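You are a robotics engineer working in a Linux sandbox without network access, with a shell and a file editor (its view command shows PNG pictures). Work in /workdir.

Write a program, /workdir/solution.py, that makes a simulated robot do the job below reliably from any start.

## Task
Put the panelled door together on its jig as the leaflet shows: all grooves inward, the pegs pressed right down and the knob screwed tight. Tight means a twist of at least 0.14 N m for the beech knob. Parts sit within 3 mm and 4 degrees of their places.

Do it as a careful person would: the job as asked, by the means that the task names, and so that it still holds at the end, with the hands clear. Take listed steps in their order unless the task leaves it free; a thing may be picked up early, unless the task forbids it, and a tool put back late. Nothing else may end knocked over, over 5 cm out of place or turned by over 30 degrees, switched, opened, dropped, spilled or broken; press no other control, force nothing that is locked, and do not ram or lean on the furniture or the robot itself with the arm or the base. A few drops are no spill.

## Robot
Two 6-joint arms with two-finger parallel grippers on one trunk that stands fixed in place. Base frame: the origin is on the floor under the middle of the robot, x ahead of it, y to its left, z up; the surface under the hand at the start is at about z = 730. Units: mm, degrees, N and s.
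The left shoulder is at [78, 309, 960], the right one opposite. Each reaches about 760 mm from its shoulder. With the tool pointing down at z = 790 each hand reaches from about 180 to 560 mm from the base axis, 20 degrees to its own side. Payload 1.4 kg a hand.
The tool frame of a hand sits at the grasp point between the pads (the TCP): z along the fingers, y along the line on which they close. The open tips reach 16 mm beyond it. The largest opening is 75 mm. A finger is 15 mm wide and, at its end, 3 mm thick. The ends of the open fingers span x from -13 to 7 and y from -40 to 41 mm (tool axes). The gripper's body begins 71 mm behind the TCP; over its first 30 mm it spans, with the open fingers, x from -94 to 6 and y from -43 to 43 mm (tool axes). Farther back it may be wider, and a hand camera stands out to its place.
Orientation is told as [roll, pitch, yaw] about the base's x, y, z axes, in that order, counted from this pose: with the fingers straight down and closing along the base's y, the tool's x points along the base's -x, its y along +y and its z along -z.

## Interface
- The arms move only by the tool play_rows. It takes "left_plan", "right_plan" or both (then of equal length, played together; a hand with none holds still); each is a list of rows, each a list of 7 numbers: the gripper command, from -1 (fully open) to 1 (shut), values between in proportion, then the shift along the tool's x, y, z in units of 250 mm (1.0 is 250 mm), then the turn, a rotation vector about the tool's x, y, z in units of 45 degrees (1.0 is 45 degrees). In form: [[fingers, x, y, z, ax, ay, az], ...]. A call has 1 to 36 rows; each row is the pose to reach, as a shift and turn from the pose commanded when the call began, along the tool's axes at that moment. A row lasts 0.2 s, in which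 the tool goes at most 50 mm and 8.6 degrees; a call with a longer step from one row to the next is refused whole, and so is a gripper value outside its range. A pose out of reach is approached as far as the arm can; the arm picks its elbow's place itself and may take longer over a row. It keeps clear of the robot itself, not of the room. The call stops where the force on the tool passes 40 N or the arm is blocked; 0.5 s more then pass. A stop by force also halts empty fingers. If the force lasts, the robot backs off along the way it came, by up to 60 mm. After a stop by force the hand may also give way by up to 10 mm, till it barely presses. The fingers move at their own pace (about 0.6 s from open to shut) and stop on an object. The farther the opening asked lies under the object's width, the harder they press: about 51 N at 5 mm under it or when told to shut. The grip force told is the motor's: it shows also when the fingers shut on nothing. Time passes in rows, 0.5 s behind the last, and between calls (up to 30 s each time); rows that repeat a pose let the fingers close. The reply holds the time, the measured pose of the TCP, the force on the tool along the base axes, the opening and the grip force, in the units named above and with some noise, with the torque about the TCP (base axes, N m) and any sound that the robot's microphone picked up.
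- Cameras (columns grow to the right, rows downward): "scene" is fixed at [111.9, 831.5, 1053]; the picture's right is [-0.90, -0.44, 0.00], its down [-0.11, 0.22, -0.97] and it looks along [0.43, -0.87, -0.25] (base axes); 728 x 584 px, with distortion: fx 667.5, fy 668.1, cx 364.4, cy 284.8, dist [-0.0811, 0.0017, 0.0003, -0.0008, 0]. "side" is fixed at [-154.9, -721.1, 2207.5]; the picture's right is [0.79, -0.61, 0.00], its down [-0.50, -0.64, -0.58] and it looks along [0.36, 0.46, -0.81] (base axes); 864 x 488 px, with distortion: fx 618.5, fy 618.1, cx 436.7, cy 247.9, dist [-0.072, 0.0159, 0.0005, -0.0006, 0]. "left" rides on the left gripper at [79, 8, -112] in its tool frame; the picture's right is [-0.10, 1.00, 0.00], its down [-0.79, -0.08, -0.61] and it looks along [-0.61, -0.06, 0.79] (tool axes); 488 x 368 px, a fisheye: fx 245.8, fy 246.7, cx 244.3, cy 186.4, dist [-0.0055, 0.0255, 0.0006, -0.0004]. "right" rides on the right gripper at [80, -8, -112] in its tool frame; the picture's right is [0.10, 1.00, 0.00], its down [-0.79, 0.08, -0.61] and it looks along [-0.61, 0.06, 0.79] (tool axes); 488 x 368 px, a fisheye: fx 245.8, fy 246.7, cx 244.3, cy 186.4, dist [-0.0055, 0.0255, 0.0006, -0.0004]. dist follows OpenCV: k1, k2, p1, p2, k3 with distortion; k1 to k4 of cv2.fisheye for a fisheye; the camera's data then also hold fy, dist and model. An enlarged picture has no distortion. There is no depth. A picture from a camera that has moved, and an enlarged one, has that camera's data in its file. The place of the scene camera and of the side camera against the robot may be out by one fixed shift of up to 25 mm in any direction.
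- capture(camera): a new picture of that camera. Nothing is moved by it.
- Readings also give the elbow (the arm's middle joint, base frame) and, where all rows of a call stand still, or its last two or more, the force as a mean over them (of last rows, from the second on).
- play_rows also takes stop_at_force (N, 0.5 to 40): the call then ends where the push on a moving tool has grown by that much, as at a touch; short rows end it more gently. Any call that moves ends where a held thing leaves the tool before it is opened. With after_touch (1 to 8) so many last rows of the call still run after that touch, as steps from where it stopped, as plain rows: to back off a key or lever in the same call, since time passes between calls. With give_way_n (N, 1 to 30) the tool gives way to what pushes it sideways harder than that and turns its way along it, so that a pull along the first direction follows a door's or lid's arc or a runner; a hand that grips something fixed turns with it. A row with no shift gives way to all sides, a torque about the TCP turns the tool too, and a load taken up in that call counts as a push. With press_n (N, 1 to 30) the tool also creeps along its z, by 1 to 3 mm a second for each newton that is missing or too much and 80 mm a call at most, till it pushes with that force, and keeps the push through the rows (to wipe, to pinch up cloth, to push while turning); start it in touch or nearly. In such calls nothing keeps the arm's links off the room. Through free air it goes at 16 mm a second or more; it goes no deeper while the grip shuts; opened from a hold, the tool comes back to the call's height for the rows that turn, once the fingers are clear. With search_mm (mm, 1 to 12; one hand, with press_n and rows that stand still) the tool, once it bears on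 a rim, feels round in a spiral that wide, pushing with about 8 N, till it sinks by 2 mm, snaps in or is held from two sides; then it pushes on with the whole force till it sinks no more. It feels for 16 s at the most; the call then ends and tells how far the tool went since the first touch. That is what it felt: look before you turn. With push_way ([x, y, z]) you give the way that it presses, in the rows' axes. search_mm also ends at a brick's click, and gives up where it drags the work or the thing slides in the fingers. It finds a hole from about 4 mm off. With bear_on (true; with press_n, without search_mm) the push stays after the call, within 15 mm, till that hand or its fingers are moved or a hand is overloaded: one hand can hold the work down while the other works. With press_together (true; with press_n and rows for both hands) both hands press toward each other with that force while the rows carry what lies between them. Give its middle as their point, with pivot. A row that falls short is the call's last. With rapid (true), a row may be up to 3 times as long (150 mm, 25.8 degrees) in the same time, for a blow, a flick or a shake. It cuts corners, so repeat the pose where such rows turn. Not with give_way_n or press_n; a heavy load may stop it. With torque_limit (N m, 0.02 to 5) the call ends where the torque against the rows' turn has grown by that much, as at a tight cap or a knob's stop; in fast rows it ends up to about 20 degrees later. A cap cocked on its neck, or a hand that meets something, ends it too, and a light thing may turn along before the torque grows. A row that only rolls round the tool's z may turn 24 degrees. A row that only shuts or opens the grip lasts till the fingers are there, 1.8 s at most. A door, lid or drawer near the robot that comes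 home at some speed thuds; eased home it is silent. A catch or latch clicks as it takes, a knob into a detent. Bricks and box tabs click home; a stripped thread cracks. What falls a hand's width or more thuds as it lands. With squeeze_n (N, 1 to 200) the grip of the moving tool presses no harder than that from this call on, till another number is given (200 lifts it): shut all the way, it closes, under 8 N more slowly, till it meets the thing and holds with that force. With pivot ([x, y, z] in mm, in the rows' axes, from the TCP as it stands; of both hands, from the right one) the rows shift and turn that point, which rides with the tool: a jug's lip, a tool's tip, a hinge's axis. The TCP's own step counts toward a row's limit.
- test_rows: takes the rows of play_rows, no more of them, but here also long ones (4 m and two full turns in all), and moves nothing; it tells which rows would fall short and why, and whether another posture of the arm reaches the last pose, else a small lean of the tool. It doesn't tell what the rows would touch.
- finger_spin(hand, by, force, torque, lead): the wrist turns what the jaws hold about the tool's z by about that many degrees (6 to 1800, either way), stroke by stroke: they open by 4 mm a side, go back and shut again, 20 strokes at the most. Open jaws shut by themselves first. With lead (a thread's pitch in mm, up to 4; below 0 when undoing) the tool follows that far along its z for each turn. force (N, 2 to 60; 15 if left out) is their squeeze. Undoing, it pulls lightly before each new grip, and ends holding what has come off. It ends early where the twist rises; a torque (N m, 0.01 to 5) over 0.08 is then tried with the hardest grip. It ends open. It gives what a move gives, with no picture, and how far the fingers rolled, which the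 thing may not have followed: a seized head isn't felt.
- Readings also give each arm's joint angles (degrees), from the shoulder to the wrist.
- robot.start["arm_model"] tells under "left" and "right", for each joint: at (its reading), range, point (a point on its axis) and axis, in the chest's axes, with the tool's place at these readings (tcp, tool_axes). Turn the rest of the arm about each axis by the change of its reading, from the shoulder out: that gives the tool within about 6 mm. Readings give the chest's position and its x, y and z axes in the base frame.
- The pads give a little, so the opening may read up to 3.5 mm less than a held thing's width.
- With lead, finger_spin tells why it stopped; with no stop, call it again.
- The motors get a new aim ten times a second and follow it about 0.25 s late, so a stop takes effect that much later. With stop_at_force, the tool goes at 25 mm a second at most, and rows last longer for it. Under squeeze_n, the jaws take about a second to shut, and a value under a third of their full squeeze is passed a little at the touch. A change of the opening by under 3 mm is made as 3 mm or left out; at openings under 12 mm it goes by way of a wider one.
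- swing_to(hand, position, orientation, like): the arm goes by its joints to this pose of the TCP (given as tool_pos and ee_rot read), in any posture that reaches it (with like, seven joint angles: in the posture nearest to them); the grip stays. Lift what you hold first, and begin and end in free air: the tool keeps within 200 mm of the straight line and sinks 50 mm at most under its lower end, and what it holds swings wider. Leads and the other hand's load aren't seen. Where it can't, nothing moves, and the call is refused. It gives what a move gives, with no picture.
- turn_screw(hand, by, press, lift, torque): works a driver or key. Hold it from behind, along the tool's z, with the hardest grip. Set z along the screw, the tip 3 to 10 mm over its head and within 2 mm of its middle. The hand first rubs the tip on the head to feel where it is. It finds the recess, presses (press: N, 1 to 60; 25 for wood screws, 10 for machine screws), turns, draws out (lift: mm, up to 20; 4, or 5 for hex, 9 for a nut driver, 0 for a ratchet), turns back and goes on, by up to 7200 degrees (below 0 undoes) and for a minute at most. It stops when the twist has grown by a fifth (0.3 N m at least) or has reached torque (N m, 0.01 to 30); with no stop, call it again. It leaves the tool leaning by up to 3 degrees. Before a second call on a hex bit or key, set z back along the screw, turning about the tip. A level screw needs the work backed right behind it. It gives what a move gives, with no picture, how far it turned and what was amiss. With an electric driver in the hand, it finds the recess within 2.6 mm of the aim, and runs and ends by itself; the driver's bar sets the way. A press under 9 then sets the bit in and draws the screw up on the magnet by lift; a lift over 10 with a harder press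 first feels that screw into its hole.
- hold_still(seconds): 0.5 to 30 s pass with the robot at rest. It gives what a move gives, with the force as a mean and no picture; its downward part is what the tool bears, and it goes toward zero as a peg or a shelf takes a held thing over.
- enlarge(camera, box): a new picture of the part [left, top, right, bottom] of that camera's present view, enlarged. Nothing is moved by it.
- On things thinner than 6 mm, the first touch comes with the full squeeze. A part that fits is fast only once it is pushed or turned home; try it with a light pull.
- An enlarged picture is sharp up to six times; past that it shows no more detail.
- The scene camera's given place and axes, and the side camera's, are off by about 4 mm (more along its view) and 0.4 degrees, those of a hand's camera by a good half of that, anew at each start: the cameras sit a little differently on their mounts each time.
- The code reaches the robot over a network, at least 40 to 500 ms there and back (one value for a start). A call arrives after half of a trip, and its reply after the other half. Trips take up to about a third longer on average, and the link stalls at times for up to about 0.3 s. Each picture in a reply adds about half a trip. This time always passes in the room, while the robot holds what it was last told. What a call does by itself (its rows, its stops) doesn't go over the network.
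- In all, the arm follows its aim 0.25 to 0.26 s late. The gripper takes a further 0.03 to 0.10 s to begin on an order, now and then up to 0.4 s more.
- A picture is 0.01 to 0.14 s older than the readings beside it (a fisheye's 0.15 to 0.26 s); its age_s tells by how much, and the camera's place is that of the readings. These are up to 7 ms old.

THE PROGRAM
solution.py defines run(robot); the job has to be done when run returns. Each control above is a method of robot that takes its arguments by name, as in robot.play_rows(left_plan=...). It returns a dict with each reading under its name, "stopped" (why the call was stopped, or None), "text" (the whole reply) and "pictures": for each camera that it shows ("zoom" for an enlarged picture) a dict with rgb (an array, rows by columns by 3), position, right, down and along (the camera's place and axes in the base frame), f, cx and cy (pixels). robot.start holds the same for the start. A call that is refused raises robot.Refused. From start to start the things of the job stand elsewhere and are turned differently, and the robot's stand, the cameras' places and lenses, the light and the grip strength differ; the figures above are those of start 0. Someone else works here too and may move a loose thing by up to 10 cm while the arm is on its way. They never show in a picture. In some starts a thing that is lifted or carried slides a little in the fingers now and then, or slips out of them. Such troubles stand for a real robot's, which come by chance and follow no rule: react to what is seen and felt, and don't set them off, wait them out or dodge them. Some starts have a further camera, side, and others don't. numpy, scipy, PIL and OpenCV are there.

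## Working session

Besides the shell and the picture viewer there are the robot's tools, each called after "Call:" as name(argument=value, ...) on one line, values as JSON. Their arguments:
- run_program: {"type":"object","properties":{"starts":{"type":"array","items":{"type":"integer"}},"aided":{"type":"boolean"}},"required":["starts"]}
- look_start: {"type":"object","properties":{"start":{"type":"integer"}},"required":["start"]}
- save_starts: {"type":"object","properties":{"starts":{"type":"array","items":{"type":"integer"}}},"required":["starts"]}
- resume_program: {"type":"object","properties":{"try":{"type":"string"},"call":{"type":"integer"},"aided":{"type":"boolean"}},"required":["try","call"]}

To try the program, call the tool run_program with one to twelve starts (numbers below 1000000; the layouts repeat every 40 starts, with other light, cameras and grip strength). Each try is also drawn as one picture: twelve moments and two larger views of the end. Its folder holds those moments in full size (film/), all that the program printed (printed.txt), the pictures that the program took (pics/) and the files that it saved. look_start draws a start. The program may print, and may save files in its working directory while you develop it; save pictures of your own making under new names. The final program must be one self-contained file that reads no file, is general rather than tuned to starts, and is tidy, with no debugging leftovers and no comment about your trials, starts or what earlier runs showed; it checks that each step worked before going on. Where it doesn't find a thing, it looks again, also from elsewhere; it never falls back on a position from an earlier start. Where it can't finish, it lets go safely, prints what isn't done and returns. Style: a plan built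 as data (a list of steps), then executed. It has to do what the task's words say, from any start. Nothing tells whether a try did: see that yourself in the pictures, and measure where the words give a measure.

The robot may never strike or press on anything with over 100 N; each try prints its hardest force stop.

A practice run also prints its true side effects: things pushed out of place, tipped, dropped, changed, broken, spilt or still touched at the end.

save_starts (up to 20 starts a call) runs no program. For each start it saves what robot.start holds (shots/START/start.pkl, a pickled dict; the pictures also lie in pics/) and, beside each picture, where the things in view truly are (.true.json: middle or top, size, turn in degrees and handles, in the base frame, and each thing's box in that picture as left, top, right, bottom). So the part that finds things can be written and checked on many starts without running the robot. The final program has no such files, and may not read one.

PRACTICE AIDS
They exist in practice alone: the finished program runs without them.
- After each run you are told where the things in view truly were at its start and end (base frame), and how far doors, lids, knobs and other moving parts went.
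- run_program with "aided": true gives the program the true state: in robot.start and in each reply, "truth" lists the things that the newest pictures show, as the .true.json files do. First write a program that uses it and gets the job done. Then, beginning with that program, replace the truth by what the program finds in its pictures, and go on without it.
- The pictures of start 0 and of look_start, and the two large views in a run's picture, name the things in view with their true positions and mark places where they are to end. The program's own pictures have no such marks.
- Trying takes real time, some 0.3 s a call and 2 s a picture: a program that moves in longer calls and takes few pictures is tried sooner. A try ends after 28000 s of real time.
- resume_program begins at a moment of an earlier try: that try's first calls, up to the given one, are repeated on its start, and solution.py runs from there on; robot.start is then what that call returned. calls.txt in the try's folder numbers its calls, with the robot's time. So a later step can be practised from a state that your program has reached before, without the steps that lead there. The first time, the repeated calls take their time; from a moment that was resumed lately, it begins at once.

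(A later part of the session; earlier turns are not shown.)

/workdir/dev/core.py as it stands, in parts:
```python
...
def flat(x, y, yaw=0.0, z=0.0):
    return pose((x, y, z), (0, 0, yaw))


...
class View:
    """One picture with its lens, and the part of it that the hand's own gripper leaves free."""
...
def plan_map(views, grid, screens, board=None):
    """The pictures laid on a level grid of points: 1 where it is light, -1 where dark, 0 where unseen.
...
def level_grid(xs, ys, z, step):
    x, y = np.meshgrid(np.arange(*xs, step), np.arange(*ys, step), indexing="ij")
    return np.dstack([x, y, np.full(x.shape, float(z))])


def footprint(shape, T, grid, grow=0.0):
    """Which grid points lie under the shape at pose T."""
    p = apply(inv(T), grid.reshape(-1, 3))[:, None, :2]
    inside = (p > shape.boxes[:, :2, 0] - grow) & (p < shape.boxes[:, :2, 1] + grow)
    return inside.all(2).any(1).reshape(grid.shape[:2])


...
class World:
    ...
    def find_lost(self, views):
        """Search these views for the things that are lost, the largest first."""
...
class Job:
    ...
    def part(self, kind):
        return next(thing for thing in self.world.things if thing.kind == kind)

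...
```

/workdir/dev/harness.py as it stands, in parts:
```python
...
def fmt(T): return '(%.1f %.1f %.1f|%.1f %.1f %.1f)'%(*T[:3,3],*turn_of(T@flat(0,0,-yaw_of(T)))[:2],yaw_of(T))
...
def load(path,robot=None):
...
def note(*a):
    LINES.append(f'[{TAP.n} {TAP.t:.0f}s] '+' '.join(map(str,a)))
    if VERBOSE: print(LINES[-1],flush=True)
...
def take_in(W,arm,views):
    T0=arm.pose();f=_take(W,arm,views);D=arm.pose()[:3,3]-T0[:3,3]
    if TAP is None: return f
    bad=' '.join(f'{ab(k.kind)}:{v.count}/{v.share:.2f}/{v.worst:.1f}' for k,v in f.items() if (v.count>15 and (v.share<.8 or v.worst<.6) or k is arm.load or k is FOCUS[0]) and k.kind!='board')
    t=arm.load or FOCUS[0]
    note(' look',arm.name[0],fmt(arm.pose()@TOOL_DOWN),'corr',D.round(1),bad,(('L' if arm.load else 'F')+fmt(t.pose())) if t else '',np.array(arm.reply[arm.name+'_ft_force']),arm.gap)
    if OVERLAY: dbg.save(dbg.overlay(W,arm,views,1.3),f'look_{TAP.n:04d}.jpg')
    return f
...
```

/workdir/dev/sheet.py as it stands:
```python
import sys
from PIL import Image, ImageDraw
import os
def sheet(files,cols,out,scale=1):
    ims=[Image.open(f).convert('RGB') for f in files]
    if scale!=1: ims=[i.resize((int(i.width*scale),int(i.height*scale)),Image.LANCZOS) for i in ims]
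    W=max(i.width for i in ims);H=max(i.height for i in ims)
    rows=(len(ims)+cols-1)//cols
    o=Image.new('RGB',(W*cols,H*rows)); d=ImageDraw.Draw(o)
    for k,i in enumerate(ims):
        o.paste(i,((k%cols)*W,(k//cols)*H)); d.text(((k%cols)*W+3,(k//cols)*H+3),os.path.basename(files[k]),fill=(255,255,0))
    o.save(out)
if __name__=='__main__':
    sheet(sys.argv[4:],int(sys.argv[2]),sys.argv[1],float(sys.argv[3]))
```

```bash
cd /workdir; awk '/===== 7/,/===== 8/' runs/038_start45/trace.txt | cut -c1-200; cat > /tmp/kn.py <<'EOF'
import pickle,sys
for n,k,kw,r in pickle.load(open(f'runs/{sys.argv[1]}/log.pkl','rb')):
    if n>int(sys.argv[2]) and k=='play_rows':
        a='left' if 'left_plan' in kw else 'right'
        if (r[a+'_finger_gap']<35 or r['stopped']) and len(kw[a+'_plan'])>2: print(n,a[0],len(kw[a+'_plan']),r['time'],r[a+'_tool_pos'],r[a+'_ee_rot'][2],r[a+'_moment'][2],r[a+'_gripper_force'],r[a+'_finger_gap'],r[a+'_ft_force'],r.get('heard',''),(r['stopped'] or '')[:20])
EOF
python3 /tmp/kn.py 038_start42 640
```

```text
[218 608s] ===== 7 short muntin
[218 608s] > pick short muntin left off0 tilt0
[222 626s]  look l (-130.2 272.3 50.0|0.3 11.4 90.2) corr [ 1.9  0.5 -0.2] sm:76/0.95/0.9 F(-137.6 270.5 0.0|0.0 0.0 90.0) [ 0.1  0.2 -1.5] 50.0
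[227 636s] < pick True
[228 636s]  look l (-122.6 269.7 61.7|0.2 10.1 90.2) corr [ 0.5 -0.1  0.1] sm:45/0.87/0.6 L(-126.8 267.6 33.9|-0.0 7.6 90.2) [-0.4  0.2  0.9] 29.2
[228 636s] > put_down short muntin left off0 tilt0
[231 650s]  look l (-56.9 -56.0 48.5|-1.5 -2.5 -134.7) corr [-1.8  0.1 -1.4] hs:56/0.70/0.3 sm:43/0.91/0.6 L(-55.4 -54.8 20.4|1.5 0.4 -134.6) [-0.5  1.  -1. ] 29.2
[233 654s]  look l (-54.7 -55.1 38.2|-2.5 -3.9 -134.7) corr [ 0.2  0.8 -0.5] hs:58/0.71/0.3 sm:43/0.91/0.6 L(-52.9 -54.3 10.0|1.1 0.0 -134.6) [ 0.5 -1.3 -0.2] 29.2
[234 658s] > release short muntin left off0 tilt0
[238 664s]  look l (-47.6 -53.4 73.0|-1.6 -5.2 -134.6) corr [-0.9 -0.6  0. ] hs:21/0.86/0.6 sm:70/1.00/1.0 lp:59/0.75/0.5 F(-52.8 -51.0 0.0|0.0 0.0 -130.4) [0.3 1.4 0.5] 49.1
[238 664s] > pick short muntin left off0 tilt0
[241 669s]  look l (-45.6 -54.4 62.6|0.1 -1.5 -130.3) corr [-0.6 -0.3 -0.2] hs:31/0.77/0.4 sm:76/1.00/1.0 lp:47/0.79/0.7 F(-52.9 -51.1 0.0|0.0 0.0 -130.3) [0.2 0.2 0.4] 49.1
[246 686s] < pick True
[247 686s]  look l (-49.1 -51.7 52.8|0.7 -0.5 -129.9) corr [-0.5 -0.4 -0.4] hs:60/0.65/0.2 sm:38/0.92/0.6 lp:39/0.74/0.7 L(-48.3 -50.9 30.2|0.7 -0.6 -129.9) [ 0.4  0.1 -0.3] 29.2
[249 691s]  look l (-86.1 79.9 43.7|0.3 -1.1 -89.8) corr [-0.7 -0.1 -0.4] sm:38/0.89/0.5 L(-85.6 80.9 21.7|0.4 -1.1 -89.8) [ 0.2 -1.3 -0.2] 29.2
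[249 691s]  look l (-86.1 79.9 43.7|0.3 -1.1 -89.8) corr [-0.7 -0.1 -0.4] sm:38/0.89/0.5 L(-85.7 81.1 22.1|0.5 -1.2 -89.9) [ 0.2 -1.3 -0.2] 29.2
[249 691s]  look l (-86.1 79.9 43.7|0.3 -1.1 -89.8) corr [-0.7 -0.1 -0.4] sm:38/0.89/0.5 L(-85.7 81.1 22.2|0.5 -1.3 -89.9) [ 0.2 -1.3 -0.2] 29.2
[251 696s]  look l (-86.3 80.5 41.7|0.2 -1.2 -89.5) corr [-0.1  0.2  0.1] sm:31/1.00/1.0 L(-85.8 81.6 19.7|0.4 -1.3 -89.6) [-0.3  0.7  5.3] 29.2
[251 696s] > feed short muntin left off0 tilt0
[255 704s]  look l (-80.8 82.5 32.8|0.5 0.7 -89.2) corr [-0.8 -0.  -0.5] sm:34/0.82/0.6 L(-81.1 84.1 9.9|-2.0 0.4 -89.2) [-2.7  0.2  2.9] 29.8
[257 709s]  look l (-79.9 82.2 32.2|0.8 1.5 -89.0) corr [-0.5  0.2 -0.1] sm:30/0.93/0.9 L(-80.6 82.8 8.3|-4.4 0.9 -89.0) [-1.7 -1.3  2.3] 30.0
[259 714s]  look l (-62.1 78.7 32.5|0.2 -2.0 -89.5) corr [0.6 0.1 0. ] sm:20/1.00/1.0 L(-61.2 78.6 8.0|-6.6 -2.2 -89.9) [ 0.3 -0.6  0.5] 29.8
[261 719s]  look l (-32.9 78.4 32.6|-0.7 -3.1 -89.6) corr [0.5 0.2 0.3] sm:20/1.00/1.0 L(-31.5 77.6 8.2|-8.1 -3.3 -90.1) [ 0.   0.6 -0.2] 29.8
[261 719s] < feed True
[261 719s] > release short muntin left off0 tilt0
[265 726s]  look l (-26.9 78.3 74.8|0.3 -3.8 -89.3) corr [-0.8 -0.6 -0. ] sm:52/0.67/0.3 F(-28.7 79.9 0.0|0.0 0.0 -89.0) [ 1.  -0.1 -0.5] 38.9
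[265 726s] > nudge short muntin
[268 731s]  look l (-47.2 79.8 54.9|0.3 -1.4 -89.4) corr [0.6 0.1 0.1] sm:47/0.68/0.5 F(-28.6 80.1 0.0|0.0 0.0 -88.8) [-0.4  1.  -0.3] 0.0
[272 744s]  look l (-34.8 78.6 81.1|0.7 -0.6 -89.1) corr [-0.   0.1 -0.1] sm:27/0.07/0.0 F(-10.7 80.6 0.0|0.0 0.0 -88.9) [-0.4  0.5 -0.4] 0.0
[272 744s] DONE 7 short muntin (from 218) (-10.7 80.6 0.0|0.0 0.0 -88.9)
[272 744s] ===== 8 long muntin
645 l 22 1496.2 [394.3, 120.0, 802.1] -109.2 0.06 11.7 29.0 [-0.3, 0.3, 0.5]  
650 l 22 1510.7 [394.0, 121.2, 802.5] -109.1 0.01 10.3 28.8 [0.0, 0.6, -0.4]  
655 l 22 1525.1 [394.1, 121.0, 802.3] -109.2 -0.01 11.4 29.0 [-0.3, 0.9, 0.3]  
660 l 22 1539.6 [394.2, 119.5, 802.1] -109.2 0.03 11.9 29.0 [1.3, -0.8, 2.4]  
665 l 22 1554.0 [394.3, 120.8, 802.1] -109.2 0.01 12.9 29.0 [0.7, 1.8, 0.0]  
670 l 22 1568.5 [394.0, 118.7, 800.7] -108.5 0.15 10.8 28.8 [0.6, 0.3, 1.8]  
675 l 11 1580.1 [400.2, 127.6, 798.5] 1.6 0.08 23.3 28.5 [-3.1, 1.0, -0.1]  
676 l 19 1584.6 [399.6, 125.3, 798.8] 1.3 -0.02 23.9 28.5 [0.4, -1.2, 1.7]  
681 l 11 1593.4 [403.2, 126.0, 798.6] 2.1 0.17 29.5 27.5 [-3.5, 1.0, -0.1]  
682 l 19 1596.3 [441.4, 118.0, 805.6] 2.9 0.02 22.1 0.0 [-1.0, -0.9, -0.1]  stopped in row 10 (l
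684 l 7 1599.2 [441.1, 116.8, 820.1] 2.7 -0.02 22.3 0.0 [0.3, 0.8, 0.0]  
690 l 22 1616.8 [394.3, 117.7, 801.9] -108.8 0.1 12.3 28.8 [0.7, -0.5, 0.6]  
695 l 11 1628.7 [419.4, 121.5, 798.9] 1.1 -0.01 0.1 7.8 [-1.1, -0.4, -0.1]  stopped in row 11 (l
697 l 8 1631.8 [417.8, 122.0, 818.7] 1.1 0.01 40.1 0.0 [-0.9, 1.4, 0.5]  
705 l 22 1655.1 [393.9, 118.6, 801.1] -108.8 0.06 12.6 28.8 [-0.7, 0.8, 0.3]  
710 l 22 1669.5 [393.7, 117.8, 801.5] -109.1 0.08 11.1 28.8 [-1.3, 0.0, 0.7]  
715 l 11 1681.2 [416.5, 121.9, 799.0] 1.2 0.03 0.0 10.1 [-1.7, 0.6, 0.2]  stopped in row 11 (l
```

```bash
cd /workdir; head -24 runs/038_start42/trace.txt | cut -c1-150; cd runs/038_start42; python3 ../../dev/sheet.py /tmp/s.png 3 0.8 $(ls look_00[012]*.jpg | head -11 | tail -9)
```

```text
[0 0s] ===== 0 finding the jig
[0 0s] DONE 0 finding the jig (from 0) 
[0 0s] ===== 1 finding the parts
[5 13s]  look l (-9.1 272.7 216.4|10.6 0.2 -89.4) corr [0.5 1.4 4.6]   [-0.2  0.   0.4] 75.0
[8 39s]  look l (7.6 100.4 211.5|0.6 -0.2 90.7) corr [-2.  -0.1 -3.8]   [-0.6  1.1 -0.3] 75.0
[10 53s]  look l (9.1 -63.6 210.7|-9.7 -0.3 90.1) corr [-1.6  0.1 -1. ] hs:112/0.88/0.4  [-0.7  1.3  0.8] 75.0
[13 74s]  look r (-4.0 -306.1 215.4|0.1 -0.2 89.7) corr [ 3.7 -0.5 -0.2] hs:64/0.95/0.4  [0.9 0.9 0.3] 75.0
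[16 87s]  look l (13.8 295.1 161.6|-0.1 -0.4 0.3) corr [-0.4 -0.2 -0. ]   [-0.7 -0.3  0.4] 75.0
[18 92s]  look l (13.8 92.5 155.0|0.2 0.2 0.1) corr [-0.1  1.  -0.7]   [ 0.7 -0.1 -0.3] 75.0
[20 97s]  look l (5.4 -50.9 145.4|-17.4 -3.1 46.3) corr [-1.   1.1 -1.7]   [ 0.   0.  -0.2] 75.0
[23 110s]  look r (5.2 -290.5 163.0|0.2 -0.2 44.7) corr [-1.  -0.6 -0.5]   [ 0.4 -0.6  0. ] 75.0
[23 110s] finding the parts: not found: knob. Trying again.
[26 121s]  look l (-8.9 270.1 209.5|10.2 -0.4 -89.7) corr [ 0.4 -0.1  0.6]   [0.4 0.3 0. ] 75.0
[29 132s]  look l (9.4 102.1 213.8|0.1 -0.3 90.1) corr [-0.1  0.   0.3]   [-0.6  0.2 -0.9] 75.0
[31 136s]  look l (10.4 -63.3 209.6|-9.9 -0.5 90.1) corr [-0.7  0.  -0.4]   [-0.9  0.8 -0.4] 75.0
[34 150s]  look r (-5.5 -302.7 215.3|0.1 -0.3 89.9) corr [ 1.7  0.3 -0.7]   [0.5 0.4 1.6] 75.0
[34 150s] DONE 1 finding the parts (from 0) 
[34 150s] ===== 2 middle rail
[34 150s] > pick middle rail left off0 tilt-8
[38 163s]  look l (65.0 293.9 54.7|0.1 -9.0 0.1) corr [0.1 0.1 0.2] mr:96/1.00/1.0 F(61.9 292.2 0.0|0.0 0.0 -0.1) [1.9 0.2 0.5] 56.0
[43 177s] < pick True
[44 177s]  look l (61.5 291.6 44.1|0.1 -7.6 -0.2) corr [ 0.2 -1.7 -0.4] mr:47/0.94/0.9 L(59.4 291.7 22.6|0.2 1.0 -0.2) [-1.5  0.9  0. ] 35.4
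[46 183s]  look l (-37.8 26.8 32.7|0.2 -8.8 -0.0) corr [ 0.8  0.7 -0.7] mr:51/0.96/1.0 L(-39.5 27.0 11.2|0.3 -0.2 -0.0) [-0.5  0.7 -0.6] 35.4
[48 186s]  look l (-40.6 23.9 23.3|-0.1 -8.9 -0.1) corr [-0.6 -1.  -0.4] mr:61/0.97/0.8 L(-42.1 24.0 2.1|-0.1 -1.1 -0.1) [ 0.8 -0.5 -1.4] 35.4
```

View /tmp/s.png

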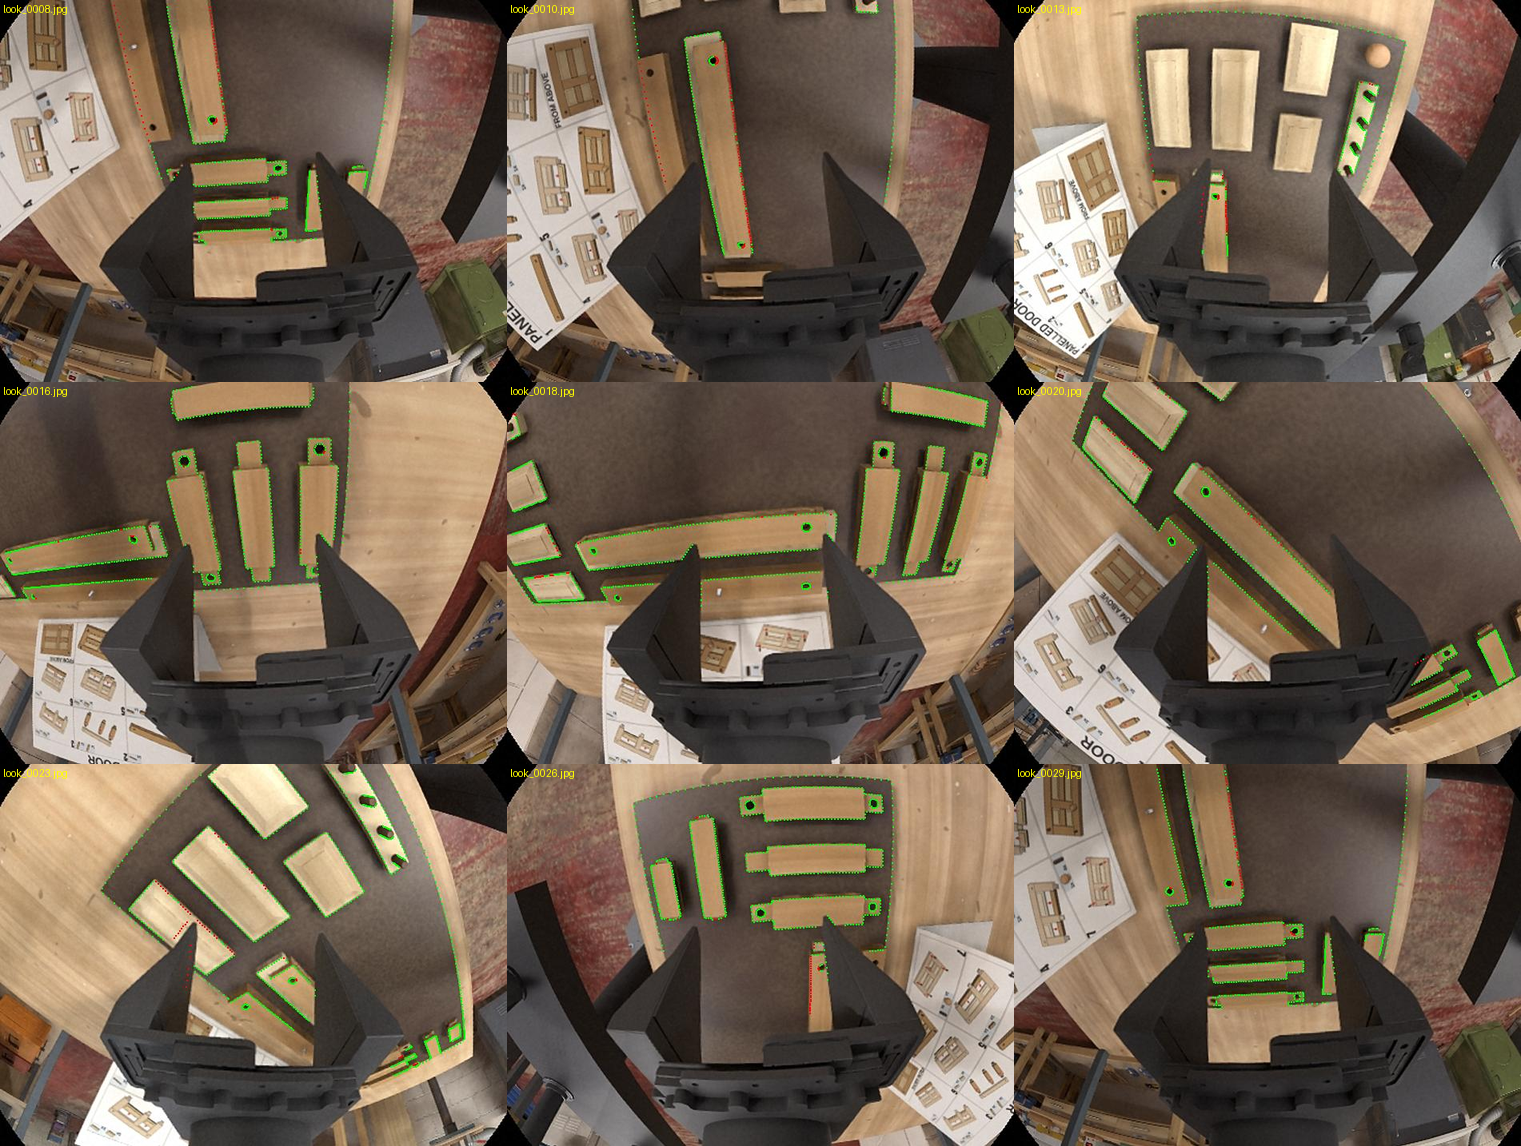

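```bash
cd /workdir; cat > dev/replay.py <<'EOF'
"""Offline: views and readings of a logged run."""
import glob,os,json,pickle
from harness import *
from PIL import Image
def looks(run):
    """{call number of the capture: (arm name, last reply, [views])}"""
    log=pickle.load(open(f'/workdir/runs/{run}/log.pkl','rb'))
    fs=sorted([f for f in glob.glob(f'/workdir/runs/{run}/pics/*.json') if not os.path.basename(f).startswith('000') and not f.endswith('true.json')],key=lambda f:int(os.path.basename(f).split('_')[0]))
    caps=[];last=None
    for n,k,kw,r in log:
        if 'left_tool_pos' in r: last=r
        if k in('capture','enlarge'): caps.append((n,k,kw['camera'],last))
    out={}
    for f,(n,k,a,r) in zip(fs[len(fs)-len(caps):],caps):
        if k=='capture': cur=out[n]=(a,r,[f])
        else: cur[2].append(f)
    return out
def view(f):
    j=json.load(open(f));j['rgb']=np.array(Image.open(f[:-5]+'.png').convert('RGB'));return View(j)
def at(job,L,n):
    a,r,fs=L[n];arm=job.arms[a=='right'];arm.note(r);arm.views=[view(f) for f in fs];return arm
EOF
cat > /tmp/k2.py <<'EOF'
import sys;sys.path.insert(0,'/workdir/dev')
from replay import *
run='038_start42';L=looks(run);job=load(f'runs/{run}/snap_34.pkl');W=job.world;k=job.part('knob');T=k.T;print(fmt(T));k.lost=True
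_s=W.settle
def s(t,v,T,sg):
    f,U=_s(t,v,T,sg);print(t.kind,fmt(T),fmt(U),vars(f));return f,U
W.settle=s
vs=[]
for n in (10,13):
    arm=at(job,L,n);W.take_in(arm,arm.views);vs+=arm.views
W.find_lost(vs);print(k.lost)
grid = level_grid((-200, 200), (-430, 430), 15, 2)
im=plan_map(vs, grid, [W.base], footprint(W.board.shape, flat(0, 0), grid, -6));cv2.imwrite('/tmp/s.png',cv2.resize(((im+1)*127).astype(np.uint8),None,fx=2,fy=2))
EOF
OMP_NUM_THREADS=1 python3 /tmp/k2.py
```

```text
(-128.1 -372.0 0.0|0.0 0.0 0.8)
knob (-132.0 -372.0 0.0|0.0 0.0 0.0) (-127.6 -371.9 0.0|0.0 0.0 1.4) {'count': 51, 'hits': np.int64(45), 'sides': 4, 'share': np.float64(0.8823529411764706), 'worst': np.float64(0.3333333333333333), 'good': np.False_, 'poor': np.False_}
knob (-132.0 -372.0 0.0|0.0 0.0 0.0) (-127.8 -371.9 0.0|0.0 0.0 -0.0) {'count': 51, 'hits': np.int64(45), 'sides': 4, 'share': np.float64(0.8823529411764706), 'worst': np.float64(0.3333333333333333), 'good': np.False_, 'poor': np.False_}
True
```

```bash
cd /workdir; wc -l dev/src/*.py; cat dev/src/1_geometry.py dev/src/2_shapes.py
```

```text
  130 dev/src/1_geometry.py
  109 dev/src/2_shapes.py
  292 dev/src/3_vision.py
  346 dev/src/4_filter.py
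  280 dev/src/5_arm.py
  139 dev/src/6_grasp.py
  493 dev/src/7_job.py
   38 dev/src/8_plan.py
 1827 total
"""Assemble the panelled door on its jig.

All places are told in the frame of the jig board: origin in the middle of its top, x toward the
fence, z up; units are mm, degrees and N. The hand cameras fit models of the parts to the edges in
their pictures. One Kalman filter keeps the parts' poses and the arms' errors together, so every
look also calibrates the arm that took it. PLAN, at the end, lists the leaflet's steps.
"""
import itertools
import math

import cv2
import numpy as np

# ------------------------------------------------------------------ geometry and kinematics

RAD = math.pi / 180
TOOL_DOWN = np.diag([-1.0, 1.0, -1.0, 1.0])
JOINT_LIMITS = np.array([[-148, 173], [-88, 118], [2, 175], [-88, 88], [2, 178], [-118, 118]], float)
JOINT_HOME = np.array([0, 0, 90, 90, 90, 0], float)


def pose(place=(0, 0, 0), turn=(0, 0, 0)):
    """The 4 x 4 pose with this place and rotation vector."""
    T = np.eye(4)
    T[:3, :3] = cv2.Rodrigues(np.asarray(turn, float) * RAD)[0]
    T[:3, 3] = place
    return T


def flat(x, y, yaw=0.0, z=0.0):
    return pose((x, y, z), (0, 0, yaw))


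def inv(T):
    out = np.eye(4)
    out[:3, :3] = T[:3, :3].T
    out[:3, 3] = -T[:3, :3].T @ T[:3, 3]
    return out


def apply(T, points):
    return np.asarray(points, float) @ T[:3, :3].T + T[:3, 3]


def moved(T, x=0.0, y=0.0, z=0.0):
    out = T.copy()
    out[:3, 3] += (x, y, z)
    return out


def turn_of(T):
    return cv2.Rodrigues(np.ascontiguousarray(T[:3, :3]))[0].ravel() / RAD


def yaw_of(T):
    return math.atan2(T[1, 0] - T[0, 1], T[0, 0] + T[1, 1]) / RAD


def tilt_of(T):
    return math.acos(np.clip(T[2, 2], -1, 1)) / RAD


def wrap(angle, period=360.0):
    return (angle + period / 2) % period - period / 2


def unit(v):
    return v / (np.linalg.norm(v, axis=-1, keepdims=True) + 1e-12)


def adjoint(T):
    """Maps a small motion of frame T in its own axes (mm, degrees) to a twist about the origin."""
    R = T[:3, :3]
    out = np.zeros((6, 6))
    out[:3, :3] = R
    out[:3, 3:] = np.cross(T[:3, 3], R.T).T * RAD
    out[3:, 3:] = R * RAD
    return out


def from_reading(place, angles):
    roll, pitch, yaw = angles
    return flat(place[0], place[1], yaw, place[2]) @ pose(turn=(0, pitch, 0)) @ pose(turn=(roll, 0, 0)) @ TOOL_DOWN


def to_reading(T):
    R = T @ TOOL_DOWN
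    angles = math.atan2(R[2, 1], R[2, 2]), -math.asin(R[2, 0]), math.atan2(R[1, 0], R[0, 0])
    return T[:3, 3].tolist(), [a / RAD for a in angles]


def chain(side, q):
    """Tool pose, joint points and joint axes of an arm (side 1 is the left one) in the base frame."""
    points = np.array([[60, 0, 960], [80, 0, 960], [80, 0, 1224], [325, 0, 1284], [325, 0, 1210], [325, 0, 1210]], float)
    axes = np.array([[0, 0, -side], [0, 1, 0], [0, 1, 0], [0, 1, 0], [side, 0, 0], [0, 0, side]], float)
    T = pose((0, 300 * side, 0))
    for i in range(6):
        step = pose(turn=axes[i] * (q[i] - JOINT_HOME[i]))
        step[:3, 3] = points[i] - step[:3, :3] @ points[i]
        points[i], axes[i] = apply(T, points[i]), T[:3, :3] @ axes[i]
        T = T @ step
    return T @ moved(TOOL_DOWN, 281, 0, 1043.7), points, axes


def forward(side, q):
    return chain(side, q)[0]


def inverse(side, T):
    """Joint angles for a tool pose in the base frame, or None beyond the arm's length."""
    x, z = T[:3, 0], T[:3, 2]
    wrist = T[:3, 3] - 166.3 * z - 44 * x - (60, 300 * side, 960)
    swing = math.atan2(wrist[1], wrist[0])
    out = np.array([math.cos(swing), math.sin(swing), 0])
    across = np.array([-out[1], out[0], 0])
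    lean, pitch = math.asin(max(-1, min(1, z @ across))), math.atan2(-(z @ out), -z[2])
    r, h = math.hypot(wrist[0], wrist[1]) + 74 * math.sin(pitch) - 20, wrist[2] + 74 * math.cos(pitch)
    upper, fore = 264, math.hypot(245, 60)
    cosine = (r * r + h * h - upper ** 2 - fore ** 2) / (2 * upper * fore)
    if abs(cosine) > 1:
        return None
    bend = math.acos(cosine)
    shoulder = math.atan2(r, h) - math.atan2(fore * math.sin(bend), upper + fore * math.cos(bend))
    elbow = bend + math.atan2(60, 245)
    x0 = -out * math.cos(pitch) + (0, 0, math.sin(pitch))
    y0 = (across - z * math.sin(lean)) / math.cos(lean)
    roll = math.atan2(x @ y0, x @ x0)
    return np.array([-side * swing, shoulder, elbow, pitch - shoulder - elbow + math.pi,
                     math.pi / 2 + side * lean, -side * roll]) / RAD


# ------------------------------------------------------------------ the parts and the gripper

DARK, SIDE, TOP, UNSURE = 0, 1, 2, -9    # how light a face looks


def ring(radius, z, count=16, x=0.0, y=0.0):
    a = np.arange(count) * 2 * math.pi / count
    return np.c_[x + radius * np.cos(a), y + radius * np.sin(a), np.full(count, float(z))]


class Shape:
    """A union of boxes (x0, x1, y0, y1, z0, z1, tone of the sides, tone of the top), long along x.

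    Holes are (x, y, z, radius). A turned part also has a profile of (radius, z), maybe a waist's height, and a tone.
    """

    def __init__(self, boxes, holes=(), profile=(), waist=-1, tone=TOP, period=180, step=4.0):
        table = np.array(boxes, float)
        self.boxes, self.tones = table[:, :6].reshape(-1, 3, 2), table[:, 6:].astype(int)
        self.bounds = np.stack([self.boxes[:, :, 0].min(0), self.boxes[:, :, 1].max(0)], 1)
        self.length, self.width, self.height = self.bounds[:, 1] - self.bounds[:, 0]
        self.holes, self.tone, self.period, self.round = holes, tone, 15 if profile else period, bool(profile)
        self.skin, self.waist = np.concatenate([ring(r, z, 48) for r, z in profile]) if profile else None, waist
        self.weight = 6e-6 * np.diff(self.boxes).prod(1).sum()
        self.edges, self.edge_ways = self.sample_edges(step)

    def contains(self, points):
        p = points[:, None, :]
        return ((p > self.boxes[:, :, 0]) & (p < self.boxes[:, :, 1])).all(2).any(1)

    def sample_edges(self, step):
        """Points on the outer edges of the union, with the direction of each edge."""
        points, ways = [], []
        for box, axis in itertools.product(self.boxes, range(3)):
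            a, b = (axis + 1) % 3, (axis + 2) % 3
            count = max(1, int((box[axis, 1] - box[axis, 0]) / step))
            for i, j in itertools.product((0, 1), repeat=2):
                p = np.zeros((count, 3))
                p[:, axis] = np.linspace(*box[axis], 2 * count + 1)[1::2]
                p[:, a], p[:, b] = box[a, i], box[b, j]
                around = [0.1 * (s * np.eye(3)[a] + t * np.eye(3)[b]) for s in (-1, 1) for t in (-1, 1)]
                p = p[sum(self.contains(p + d).astype(int) for d in around) == 1]
                points.append(p)
                ways.append(np.tile(np.eye(3)[axis], (len(p), 1)))
        return np.concatenate(points), np.concatenate(ways)


def block(x, y, z0, z1, side=SIDE, top=TOP):
    """A box; a single number for x or y is a half width."""
    x, y = ((-v, v) if np.isscalar(v) else sorted(v) for v in (x, y))
    return (*x, *y, z0, z1, side, top)


def grooved(length, width, core, top=19.7):
    return [block(length, width, 0, 6.4, top=UNSURE), block(length, core, 6.4, 13.5, UNSURE), block(length, width, 13.5, top)]


def stile(groove_side):
    boxes = grooved(160, 19, (12 * groove_side, -19 * groove_side), 20)
    boxes += [block((150.5 * end, 160 * end), 19, 6.4, 13.5) for end in (-1, 1)]
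    if groove_side < 0:
        boxes.append(block((STUD - 3, STUD + 3), 3, 20, 32, UNSURE, UNSURE))
    return Shape(boxes, [(x, 3 * groove_side, 20, 5.2) for x in (-PEG_Y, PEG_Y)], period=360)


def muntin(length):
    return Shape(grooved(length, 14.85, 8.3, 19.5) + [block(length + 5, 8.3, 7.8, 12.35)], step=3)


def panel(length):
    return Shape([block(length - 6.2, 21.6, 0, 7.8, UNSURE), block(length, 27.73, 7.8, 12.4),
                  block(length - 12, 16, 12.4, 18, TOP)])


STUD, PEG_Y, PEG_HOME, TENON_END = 26.0, 138.0, 3.0, 89.7
PEG_RACK = [(-128, -205 - 38 * i) for i in range(4)]
SHAPES = {
    "board": Shape([block(173, 400, -20, 0, TOP, DARK)], step=10),
    "jig": Shape([block((89, 100), 174, 0, 11.8), block((55, 89), (160.7, 174), 0, 11.8),
                  block((55, 89), (-160.7, -174), 0, 11.8), block((-142, -114), (-333.3, -191), 0, 14.4)]),
    "pedestal": Shape([block((-70, 163), 432, 790, 853, UNSURE, UNSURE)], step=500),
    "hinge stile": stile(1),
    "knob stile": stile(-1),
    "end rail": Shape(grooved(61.85, 19.95, (-19.95, 13)) + [block(TENON_END, (-9.6, 13.6), 7.8, 12.35)],
                      [(x, 2, 12.35, 5.9) for x in (-78.1, 78.1)], period=360),
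    "middle rail": Shape(grooved(61.85, 17.9, 11) + [block(TENON_END, 11.6, 7.8, 12.35)]),
    "long muntin": muntin(63.7),
    "short muntin": muntin(37.7),
    "long panel": panel(68.63),
    "short panel": panel(42.66),
    "peg": Shape([block(5, 5, 0, 34, UNSURE, UNSURE)], profile=[(3.85, 0), (5, 1.6), (5, 32.4), (3.85, 34)], tone=DARK),
    "knob": Shape([block(15, 15, 0, 30, UNSURE, UNSURE)], waist=7,
                  profile=[(10, 0), (10, 2.5), (9, 11.5), (13, 13.7), (15, 17), (15, 24), (13, 27.6), (8, 29.6), (1, 30)]),
}

# Cross-sections of a finger from its tip back: tool z, the span in tool x, the thickness.
FINGER = np.array([[16, -2, 7, 2.5], [8, -10, 7, 4.5], [0, -18, 7, 6], [-19, -35, 7, 10.5],
                   [-35, -55, 7, 17], [-45, -90, 8, 25], [-52, -94, 8, 28], [-60, -94, 8, 28]])
TIP = 16.0
# The two outlines of an open finger that meet at its tip, as the hand's camera sees them.
FINGER_OUTLINES = [((-7, 37.3, 10), (-24, 37.9, -7)), ((7, 40, 13), (7, 43.1, -4))]


def finger_corners(gap, sign):
    """The four corners of each cross-section of one finger, in the tool frame."""
    return np.array([[(x, sign * (gap / 2 + y), z) for x in (back, front) for y in (0, thick)]
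                     for z, back, front, thick in FINGER])
```

```bash
cd /workdir; cat dev/src/5_arm.py
```

```text
# ------------------------------------------------------------------ moving an arm

# The joints stick by about this many degrees. A fading shake of that size lets them settle on their aim.
STICTION = np.array([0.3, 0.72, -0.6, 0.6, 0.66, 0.52])
SETTLING_BIAS = np.array([-0.05, 0.02, 0.15, -0.05, -0.06, -0.08])
STIFFNESS = np.array([80, 80, 80, 11, 11, 11]) * 1000 * RAD    # N mm per degree
PARKED = (270, 420, 1000)


class Trouble(Exception):
    """A step did not go as planned."""


def hand_points(gap):
    """Points on the fingers, the gripper's body and the camera, in the tool frame, with a radius each."""
    points = []
    for sign in (-1, 1):
        sections = finger_corners(gap, sign)
        for a, b in zip(sections, sections[1:]):
            for corners in np.linspace(a, b, 2, endpoint=False):
                count = 2 + int((corners[2, 0] - corners[0, 0]) / 14)
                points += [np.linspace(corners[k], corners[k + 2], count) for k in (0, 1)]
    fingers = np.concatenate(points)
    body = np.array(list(itertools.product((-94, -60, -26, 8), (-45, 0, 45), (-60, -100))))
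    balls = np.array([(79, 0, -118, 28), (45, 0, -118, 12), (-44, 0, -130, 32), (-44, 0, -180, 38), (-44, 0, -240, 45)])
    return np.r_[fingers, body, balls[:, :3]], np.r_[np.zeros(len(fingers)), np.full(len(body), 3), balls[:, 3]]


def distances(shape, T, points):
    """Signed distance of each point to a shape at pose T."""
    p = apply(inv(T), points)[:, None]
    beyond = np.maximum(shape.boxes[:, :, 0] - p, p - shape.boxes[:, :, 1])
    return (np.linalg.norm(np.maximum(beyond, 0), axis=2) + np.minimum(beyond.max(2), 0)).min(1)


def blend(A, B, count):
    """Poses on the straight way from A (left out) to B."""
    turn = turn_of(inv(A) @ B)
    out = []
    for s in np.arange(1, count + 1) / count:
        T = A @ pose(turn=turn * s)
        T[:3, 3] = A[:3, 3] + s * (B[:3, 3] - A[:3, 3])
        out.append(T)
    return out


def rows_between(A, B, mm, degrees):
    return max(1, math.ceil(max(np.linalg.norm(A[:3, 3] - B[:3, 3]) / mm, np.linalg.norm(turn_of(inv(A) @ B)) / degrees)))


class Arm(ArmModel):
    """One arm: its moves, its looks and what it may bump into."""

    def __init__(self, robot, world, name):
        start = robot.start
        tool = from_reading(start[name + "_tool_pos"], start[name + "_ee_rot"])
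        super().__init__(world, 1 if name == "left" else -1, tool, View(start["pictures"][name]).given)
        self.robot, self.name = robot, name
        self.command, self.grip, self.load, self.reply, self.views = None, -1.0, None, start, []
        self.idle, self.play_of_tip, self.heard, self.grasp = False, 1.0, "", None

    # -- what is possible

    def reach(self, T, margin=2.0):
        """Joint readings for T if the arm can comfortably get there, else None."""
        q = self.joints_for(T)
        if q is not None and q[2] > 31 and (q > JOINT_LIMITS[:, 0] + margin).all() and (q < JOINT_LIMITS[:, 1] - margin).all():
            return q
        return None

    def stretch(self, T):
        """A cost for how near the arm comes to its limits at T; inf beyond them."""
        q = self.reach(T)
        if q is None:
            return math.inf
        margin = np.minimum(q - JOINT_LIMITS[:, 0], JOINT_LIMITS[:, 1] - q).min()
        return max(0, 70 - q[2]) / 20 + max(0, 10 - margin) / 4 + (q[4] / 90 - 1) ** 2 + (q[5] / 150) ** 2 + 0.5 * self.idle

    def room(self, points, radii, things):
        """The least distance of these balls from the pedestal, the leaflet and the things, given as (shape, pose)."""
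        x, y, z = points.T
        leaflet = np.maximum(0.89 * (196 + 0.51 * z - x), np.maximum(np.abs(y) - 400, z - 260))
        least = min((leaflet - radii).min(), (distances(SHAPES["pedestal"], self.world.base.T, points) - radii).min() - 4)
        low = z - radii < 60
        for shape, T in things:
            if low.any() and np.linalg.norm(points[low] - T[:3, 3], axis=1).min() < shape.length + shape.width:
                least = min(least, (distances(shape, T, points[low]) - radii[low]).min())
        return least

    def clearance(self, T, gap, things):
        points, radii = hand_points(gap)
        return self.room(apply(T, points), radii, things)

    def obstacles(self, *but):
        return [(t.shape, t.T) for t in self.world.known() if t.hand is None and t is not self.world.board and t not in but]

    def carried_points(self):
        points, radii = hand_points(self.gap)
        if self.load is not None:
            points = np.r_[points, apply(self.load.T, self.load.shape.edges[::2])]
        return points, np.pad(radii, (0, len(points) - len(radii)))

    # -- the robot's calls

    def note(self, reply):
        self.reply, self.gap = reply, reply[self.name + "_finger_gap"]
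        self.heard += str(reply.get("heard", ""))
        self.set_reading(from_reading(reply[self.name + "_tool_pos"], reply[self.name + "_ee_rot"]))
        return reply

    def play(self, joints, **options):
        """Run through these joint positions, a row each. After a stop, the aim is no longer known."""
        if self.command is None:
            self.resume()
        poses, last = [], self.command
        for q in joints:
            T = forward(self.side, q if self.load is None else q + self.give(q, np.array([0, 0, self.load.shape.weight])))
            poses += blend(last, T, rows_between(last, T, 45, 8))
            last = T
        for k in range(0, len(poses), 36):
            steps = [inv(self.command) @ T for T in poses[k:k + 36]]
            self.command = poses[k + len(steps) - 1]
            if self.send([(D[:3, 3], turn_of(D)) for D in steps], **options)["stopped"]:
                self.command = None
                raise Trouble(f"the {self.name} arm was stopped: {self.reply['stopped']}")

    def send(self, steps, **options):
        rows = [[self.grip, *(np.divide(shift, 250).tolist()), *(np.divide(turn, 45).tolist())] for shift, turn in steps]
        return self.note(self.robot.play_rows(**{self.name + "_plan": rows}, **options))

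    def resume(self):
        """Make the arm's aim known again, by aiming at where it stands."""
        T = forward(self.side, self.q)
        place, angles = to_reading(T)
        self.note(self.robot.swing_to(hand=self.name, position=place, orientation=angles, like=self.reply[self.name + "_joint angles"]))
        self.command = T

    def set_gap(self, gap, **options):
        self.grip = float(np.clip(1 - gap / 37.5, -1, 1))
        self.send([(np.zeros(3), np.zeros(3))] * 2, **options)

    # -- moves in the board's frame

    def line(self, A, B, mm):
        return [self.nearest(T) for T in blend(A, B, rows_between(A, B, mm, mm / 2.5))]

    def inward(self, T):
        return unit((self.world.base.T @ self.shoulder)[:2, 3] - T[:2, 3])

    def nearest(self, T):
        """Joint readings for T, drawn in a little if the arm would be stretched straight there."""
        for back in range(12):
            q = self.joints_for(moved(T, *(back * self.inward(T))))
            if q is not None and q[2] > 19:
                return q
        raise Trouble(f"the {self.name} arm can't reach that far")

    def give(self, q, force):
        """How far beyond q the joints must aim for the fingertips to push with this force."""
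        T, points, axes = chain(self.side, q)
        return (np.cross(apply(T, (0, 0, 10)) - points, force @ self.stand()[:3, :3]) * axes).sum(1) / STIFFNESS

    def aim(self, T, force=(0, 0, 0)):
        q = self.nearest(T)
        return q + self.give(q, np.asarray(force, float))

    def holding(self, T):
        """The tool's pose that puts the load at T."""
        return T @ inv(self.load.T)

    def shaken(self, q, rows=10, size=2.4):
        return [q - SETTLING_BIAS + STICTION * a * (-1) ** k for k, a in enumerate(np.linspace(size, 0.7, rows))] + [q - SETTLING_BIAS]

    def trembling(self, joints, size=1.2):
        return [q - SETTLING_BIAS + STICTION * size * (-1) ** k for k, q in enumerate(joints)] + [joints[-1] - SETTLING_BIAS]

    def follow(self, joints):
        """Run along these joint positions, each joint's aim leading it by what its friction takes."""
        steps = np.diff([self.q, *joints], axis=0)
        aims = [q - SETTLING_BIAS + 0.7 * np.abs(STICTION) * np.tanh(step / 0.1) for q, step in zip(joints, steps)]
        self.play(aims + [aims[-1], joints[-1] - SETTLING_BIAS])

    def slide(self, T, mm=6.0):
        """Go straight to T, so many mm a row."""
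        self.follow(self.line(self.pose(), T, mm))

    def tap(self, high, low):
        """Go up to high, and come down to low with every joint moving one way only, so that it lands alike each time."""
        q0, q1, band = self.nearest(high), self.nearest(low), np.abs(STICTION)
        way = np.where(q1 - q0 > band / 2, 1, -1)
        run_up = q0 - way * band * 2.2 * (np.abs(q1 - q0) < 2.5 * band)
        self.play([run_up] * 3 + [q0 + (q1 - q0) * s + 0.8 * way * band - SETTLING_BIAS for s in (0, 0.25, 0.5, 0.7, 0.87, 1)])

    def press(self, T, forces, aside=0.0):
        """Press down at T, ever harder till something snaps, and ease off again."""
        force = 0
        for force in itertools.takewhile(lambda _: "snap" not in self.heard, forces):
            self.play(self.trembling([self.aim(T, (aside, 0, -force))] * 5))
            if self.pose()[2, 3] < T[2, 3] - 6 - force / 5:
                break
        self.play(self.trembling([self.aim(T, (0, 0, -force * share)) for share in (0.6, 0.3, 0, 0)]))

    def settle(self, T, tolerance=1.0, tries=3, lead=()):
        """Come to rest at T. Gives the error that is left, in mm."""
        q, trim = self.nearest(T), np.zeros(6)
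        for _ in range(tries):
            self.play([*lead, *self.shaken(q + trim)])
            error = np.linalg.norm(self.pose()[:3, 3] - T[:3, 3])
            if error < tolerance:
                break
            trim, lead = (trim + 0.7 * (q - self.q)).clip(-1, 1), ()
        return error

    def raised(self, T, height, points):
        """T lifted till the lowest of these points is that high, and drawn in toward the shoulder if it must be."""
        up = moved(T, z=max(0.0, height - apply(T, points)[:, 2].min()))
        return next((U for back in range(0, 60, 4) for U in [moved(up, *(back * self.inward(T)))] if self.reach(U, 0) is not None), None)

    def route(self, T):
        """Joint positions that lead to T: straight up, across by the joints as low as is clear, straight down."""
        here, (points, radii), things = self.pose(), self.carried_points(), self.obstacles()
        best = None
        for height in (16, 34, 50, 75, 110, 150):
            start, end = self.raised(here, height, points), self.raised(T, height, points)
            if start is None or end is None:
                continue
            q0, q1 = self.joints_for(start), self.joints_for(end)
            count = max(rows_between(start, end, 22, 6), math.ceil(np.abs(q1 - q0).max() / 7))
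            across = [q0 + (q1 - q0) * (0.5 - 0.5 * math.cos(s)) for s in np.linspace(0, math.pi, math.ceil(1.25 * count) + 1)]
            placed = [apply(self.pose_at(q), points) for q in across]
            least = [min(self.room(p, radii, things), p[:, 2].min()) for p in placed]
            spare = min(np.subtract(least, np.minimum(11, np.linspace(least[0], least[-1], len(least)) + 3 * (height > 40))))
            spare = min(spare, min(least) - (11 if height < 40 else 0))
            if best is None or spare > best[0]:
                best = spare, self.line(here, start, 10) + across[1:] + self.line(end, T, 8)
            if spare > -3.5 * (height > 40):
                return best[1]
        if best is None or best[0] < -8:
            raise Trouble(f"the {self.name} arm finds no clear way")
        return best[1]

    def travel(self, T):
        self.follow(self.route(T))

    def park(self):
        T = self.world.base.T @ moved(TOOL_DOWN, PARKED[0], PARKED[1] * self.side, PARKED[2])
        if np.linalg.norm(self.pose()[:3, 3] - T[:3, 3]) > 50:
            self.travel(T)

    # -- looking

    def shoot(self, details=()):
        """A picture of the hand's camera, and enlarged ones around these points."""
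        wide = View(self.robot.capture(camera=self.name)["pictures"][self.name])
        views = [wide]
        for point in details:
            px = wide.project(apply(inv(self.camera()), [point]))[0]
            corner = (px - 100).clip(0, wide.size - 200).round().astype(int).tolist()
            reply = self.robot.enlarge(camera=self.name, box=corner + [c + 200 for c in corner])
            views.append(View(reply["pictures"]["zoom"]))
        return views

    def look(self, *details):
        self.views = self.shoot(details)
        return self.world.take_in(self, self.views)

    def viewpoint(self, point, distance, yaws):
        """The best tool pose from which the camera sees this point clear of the fingers, with its cost."""
        options = []
        for (rank, yaw), pitch, lean in itertools.product(enumerate(yaws), (10, 0, -12, -25), (0, -15, 15)):
            T = flat(0, 0, yaw) @ pose(turn=(0, pitch, 0)) @ pose(turn=(lean, 0, 0)) @ TOOL_DOWN
            T[:3, 3] = point - apply(T, self.mount.T[:3, 3] + distance * unit(np.array([-0.25, 0, 1])))
            q = self.reach(T, 6)
            eye = apply(T, self.mount.T[:3, 3])
            if q is not None and q[2] > 40 and self.clearance(T, 75, self.obstacles()) > 15:
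                hidden = cast([self.world.base], eye, unit(point + ring(25, 0, 4) - eye))[2].max() >= 0
                options.append((rank + abs(pitch - 5) / 8 + abs(lean) / 6 + abs(q[0] - 15) / 25 + 20 * hidden, T))
        return min(options, key=lambda option: option[0], default=(math.inf, None))
```

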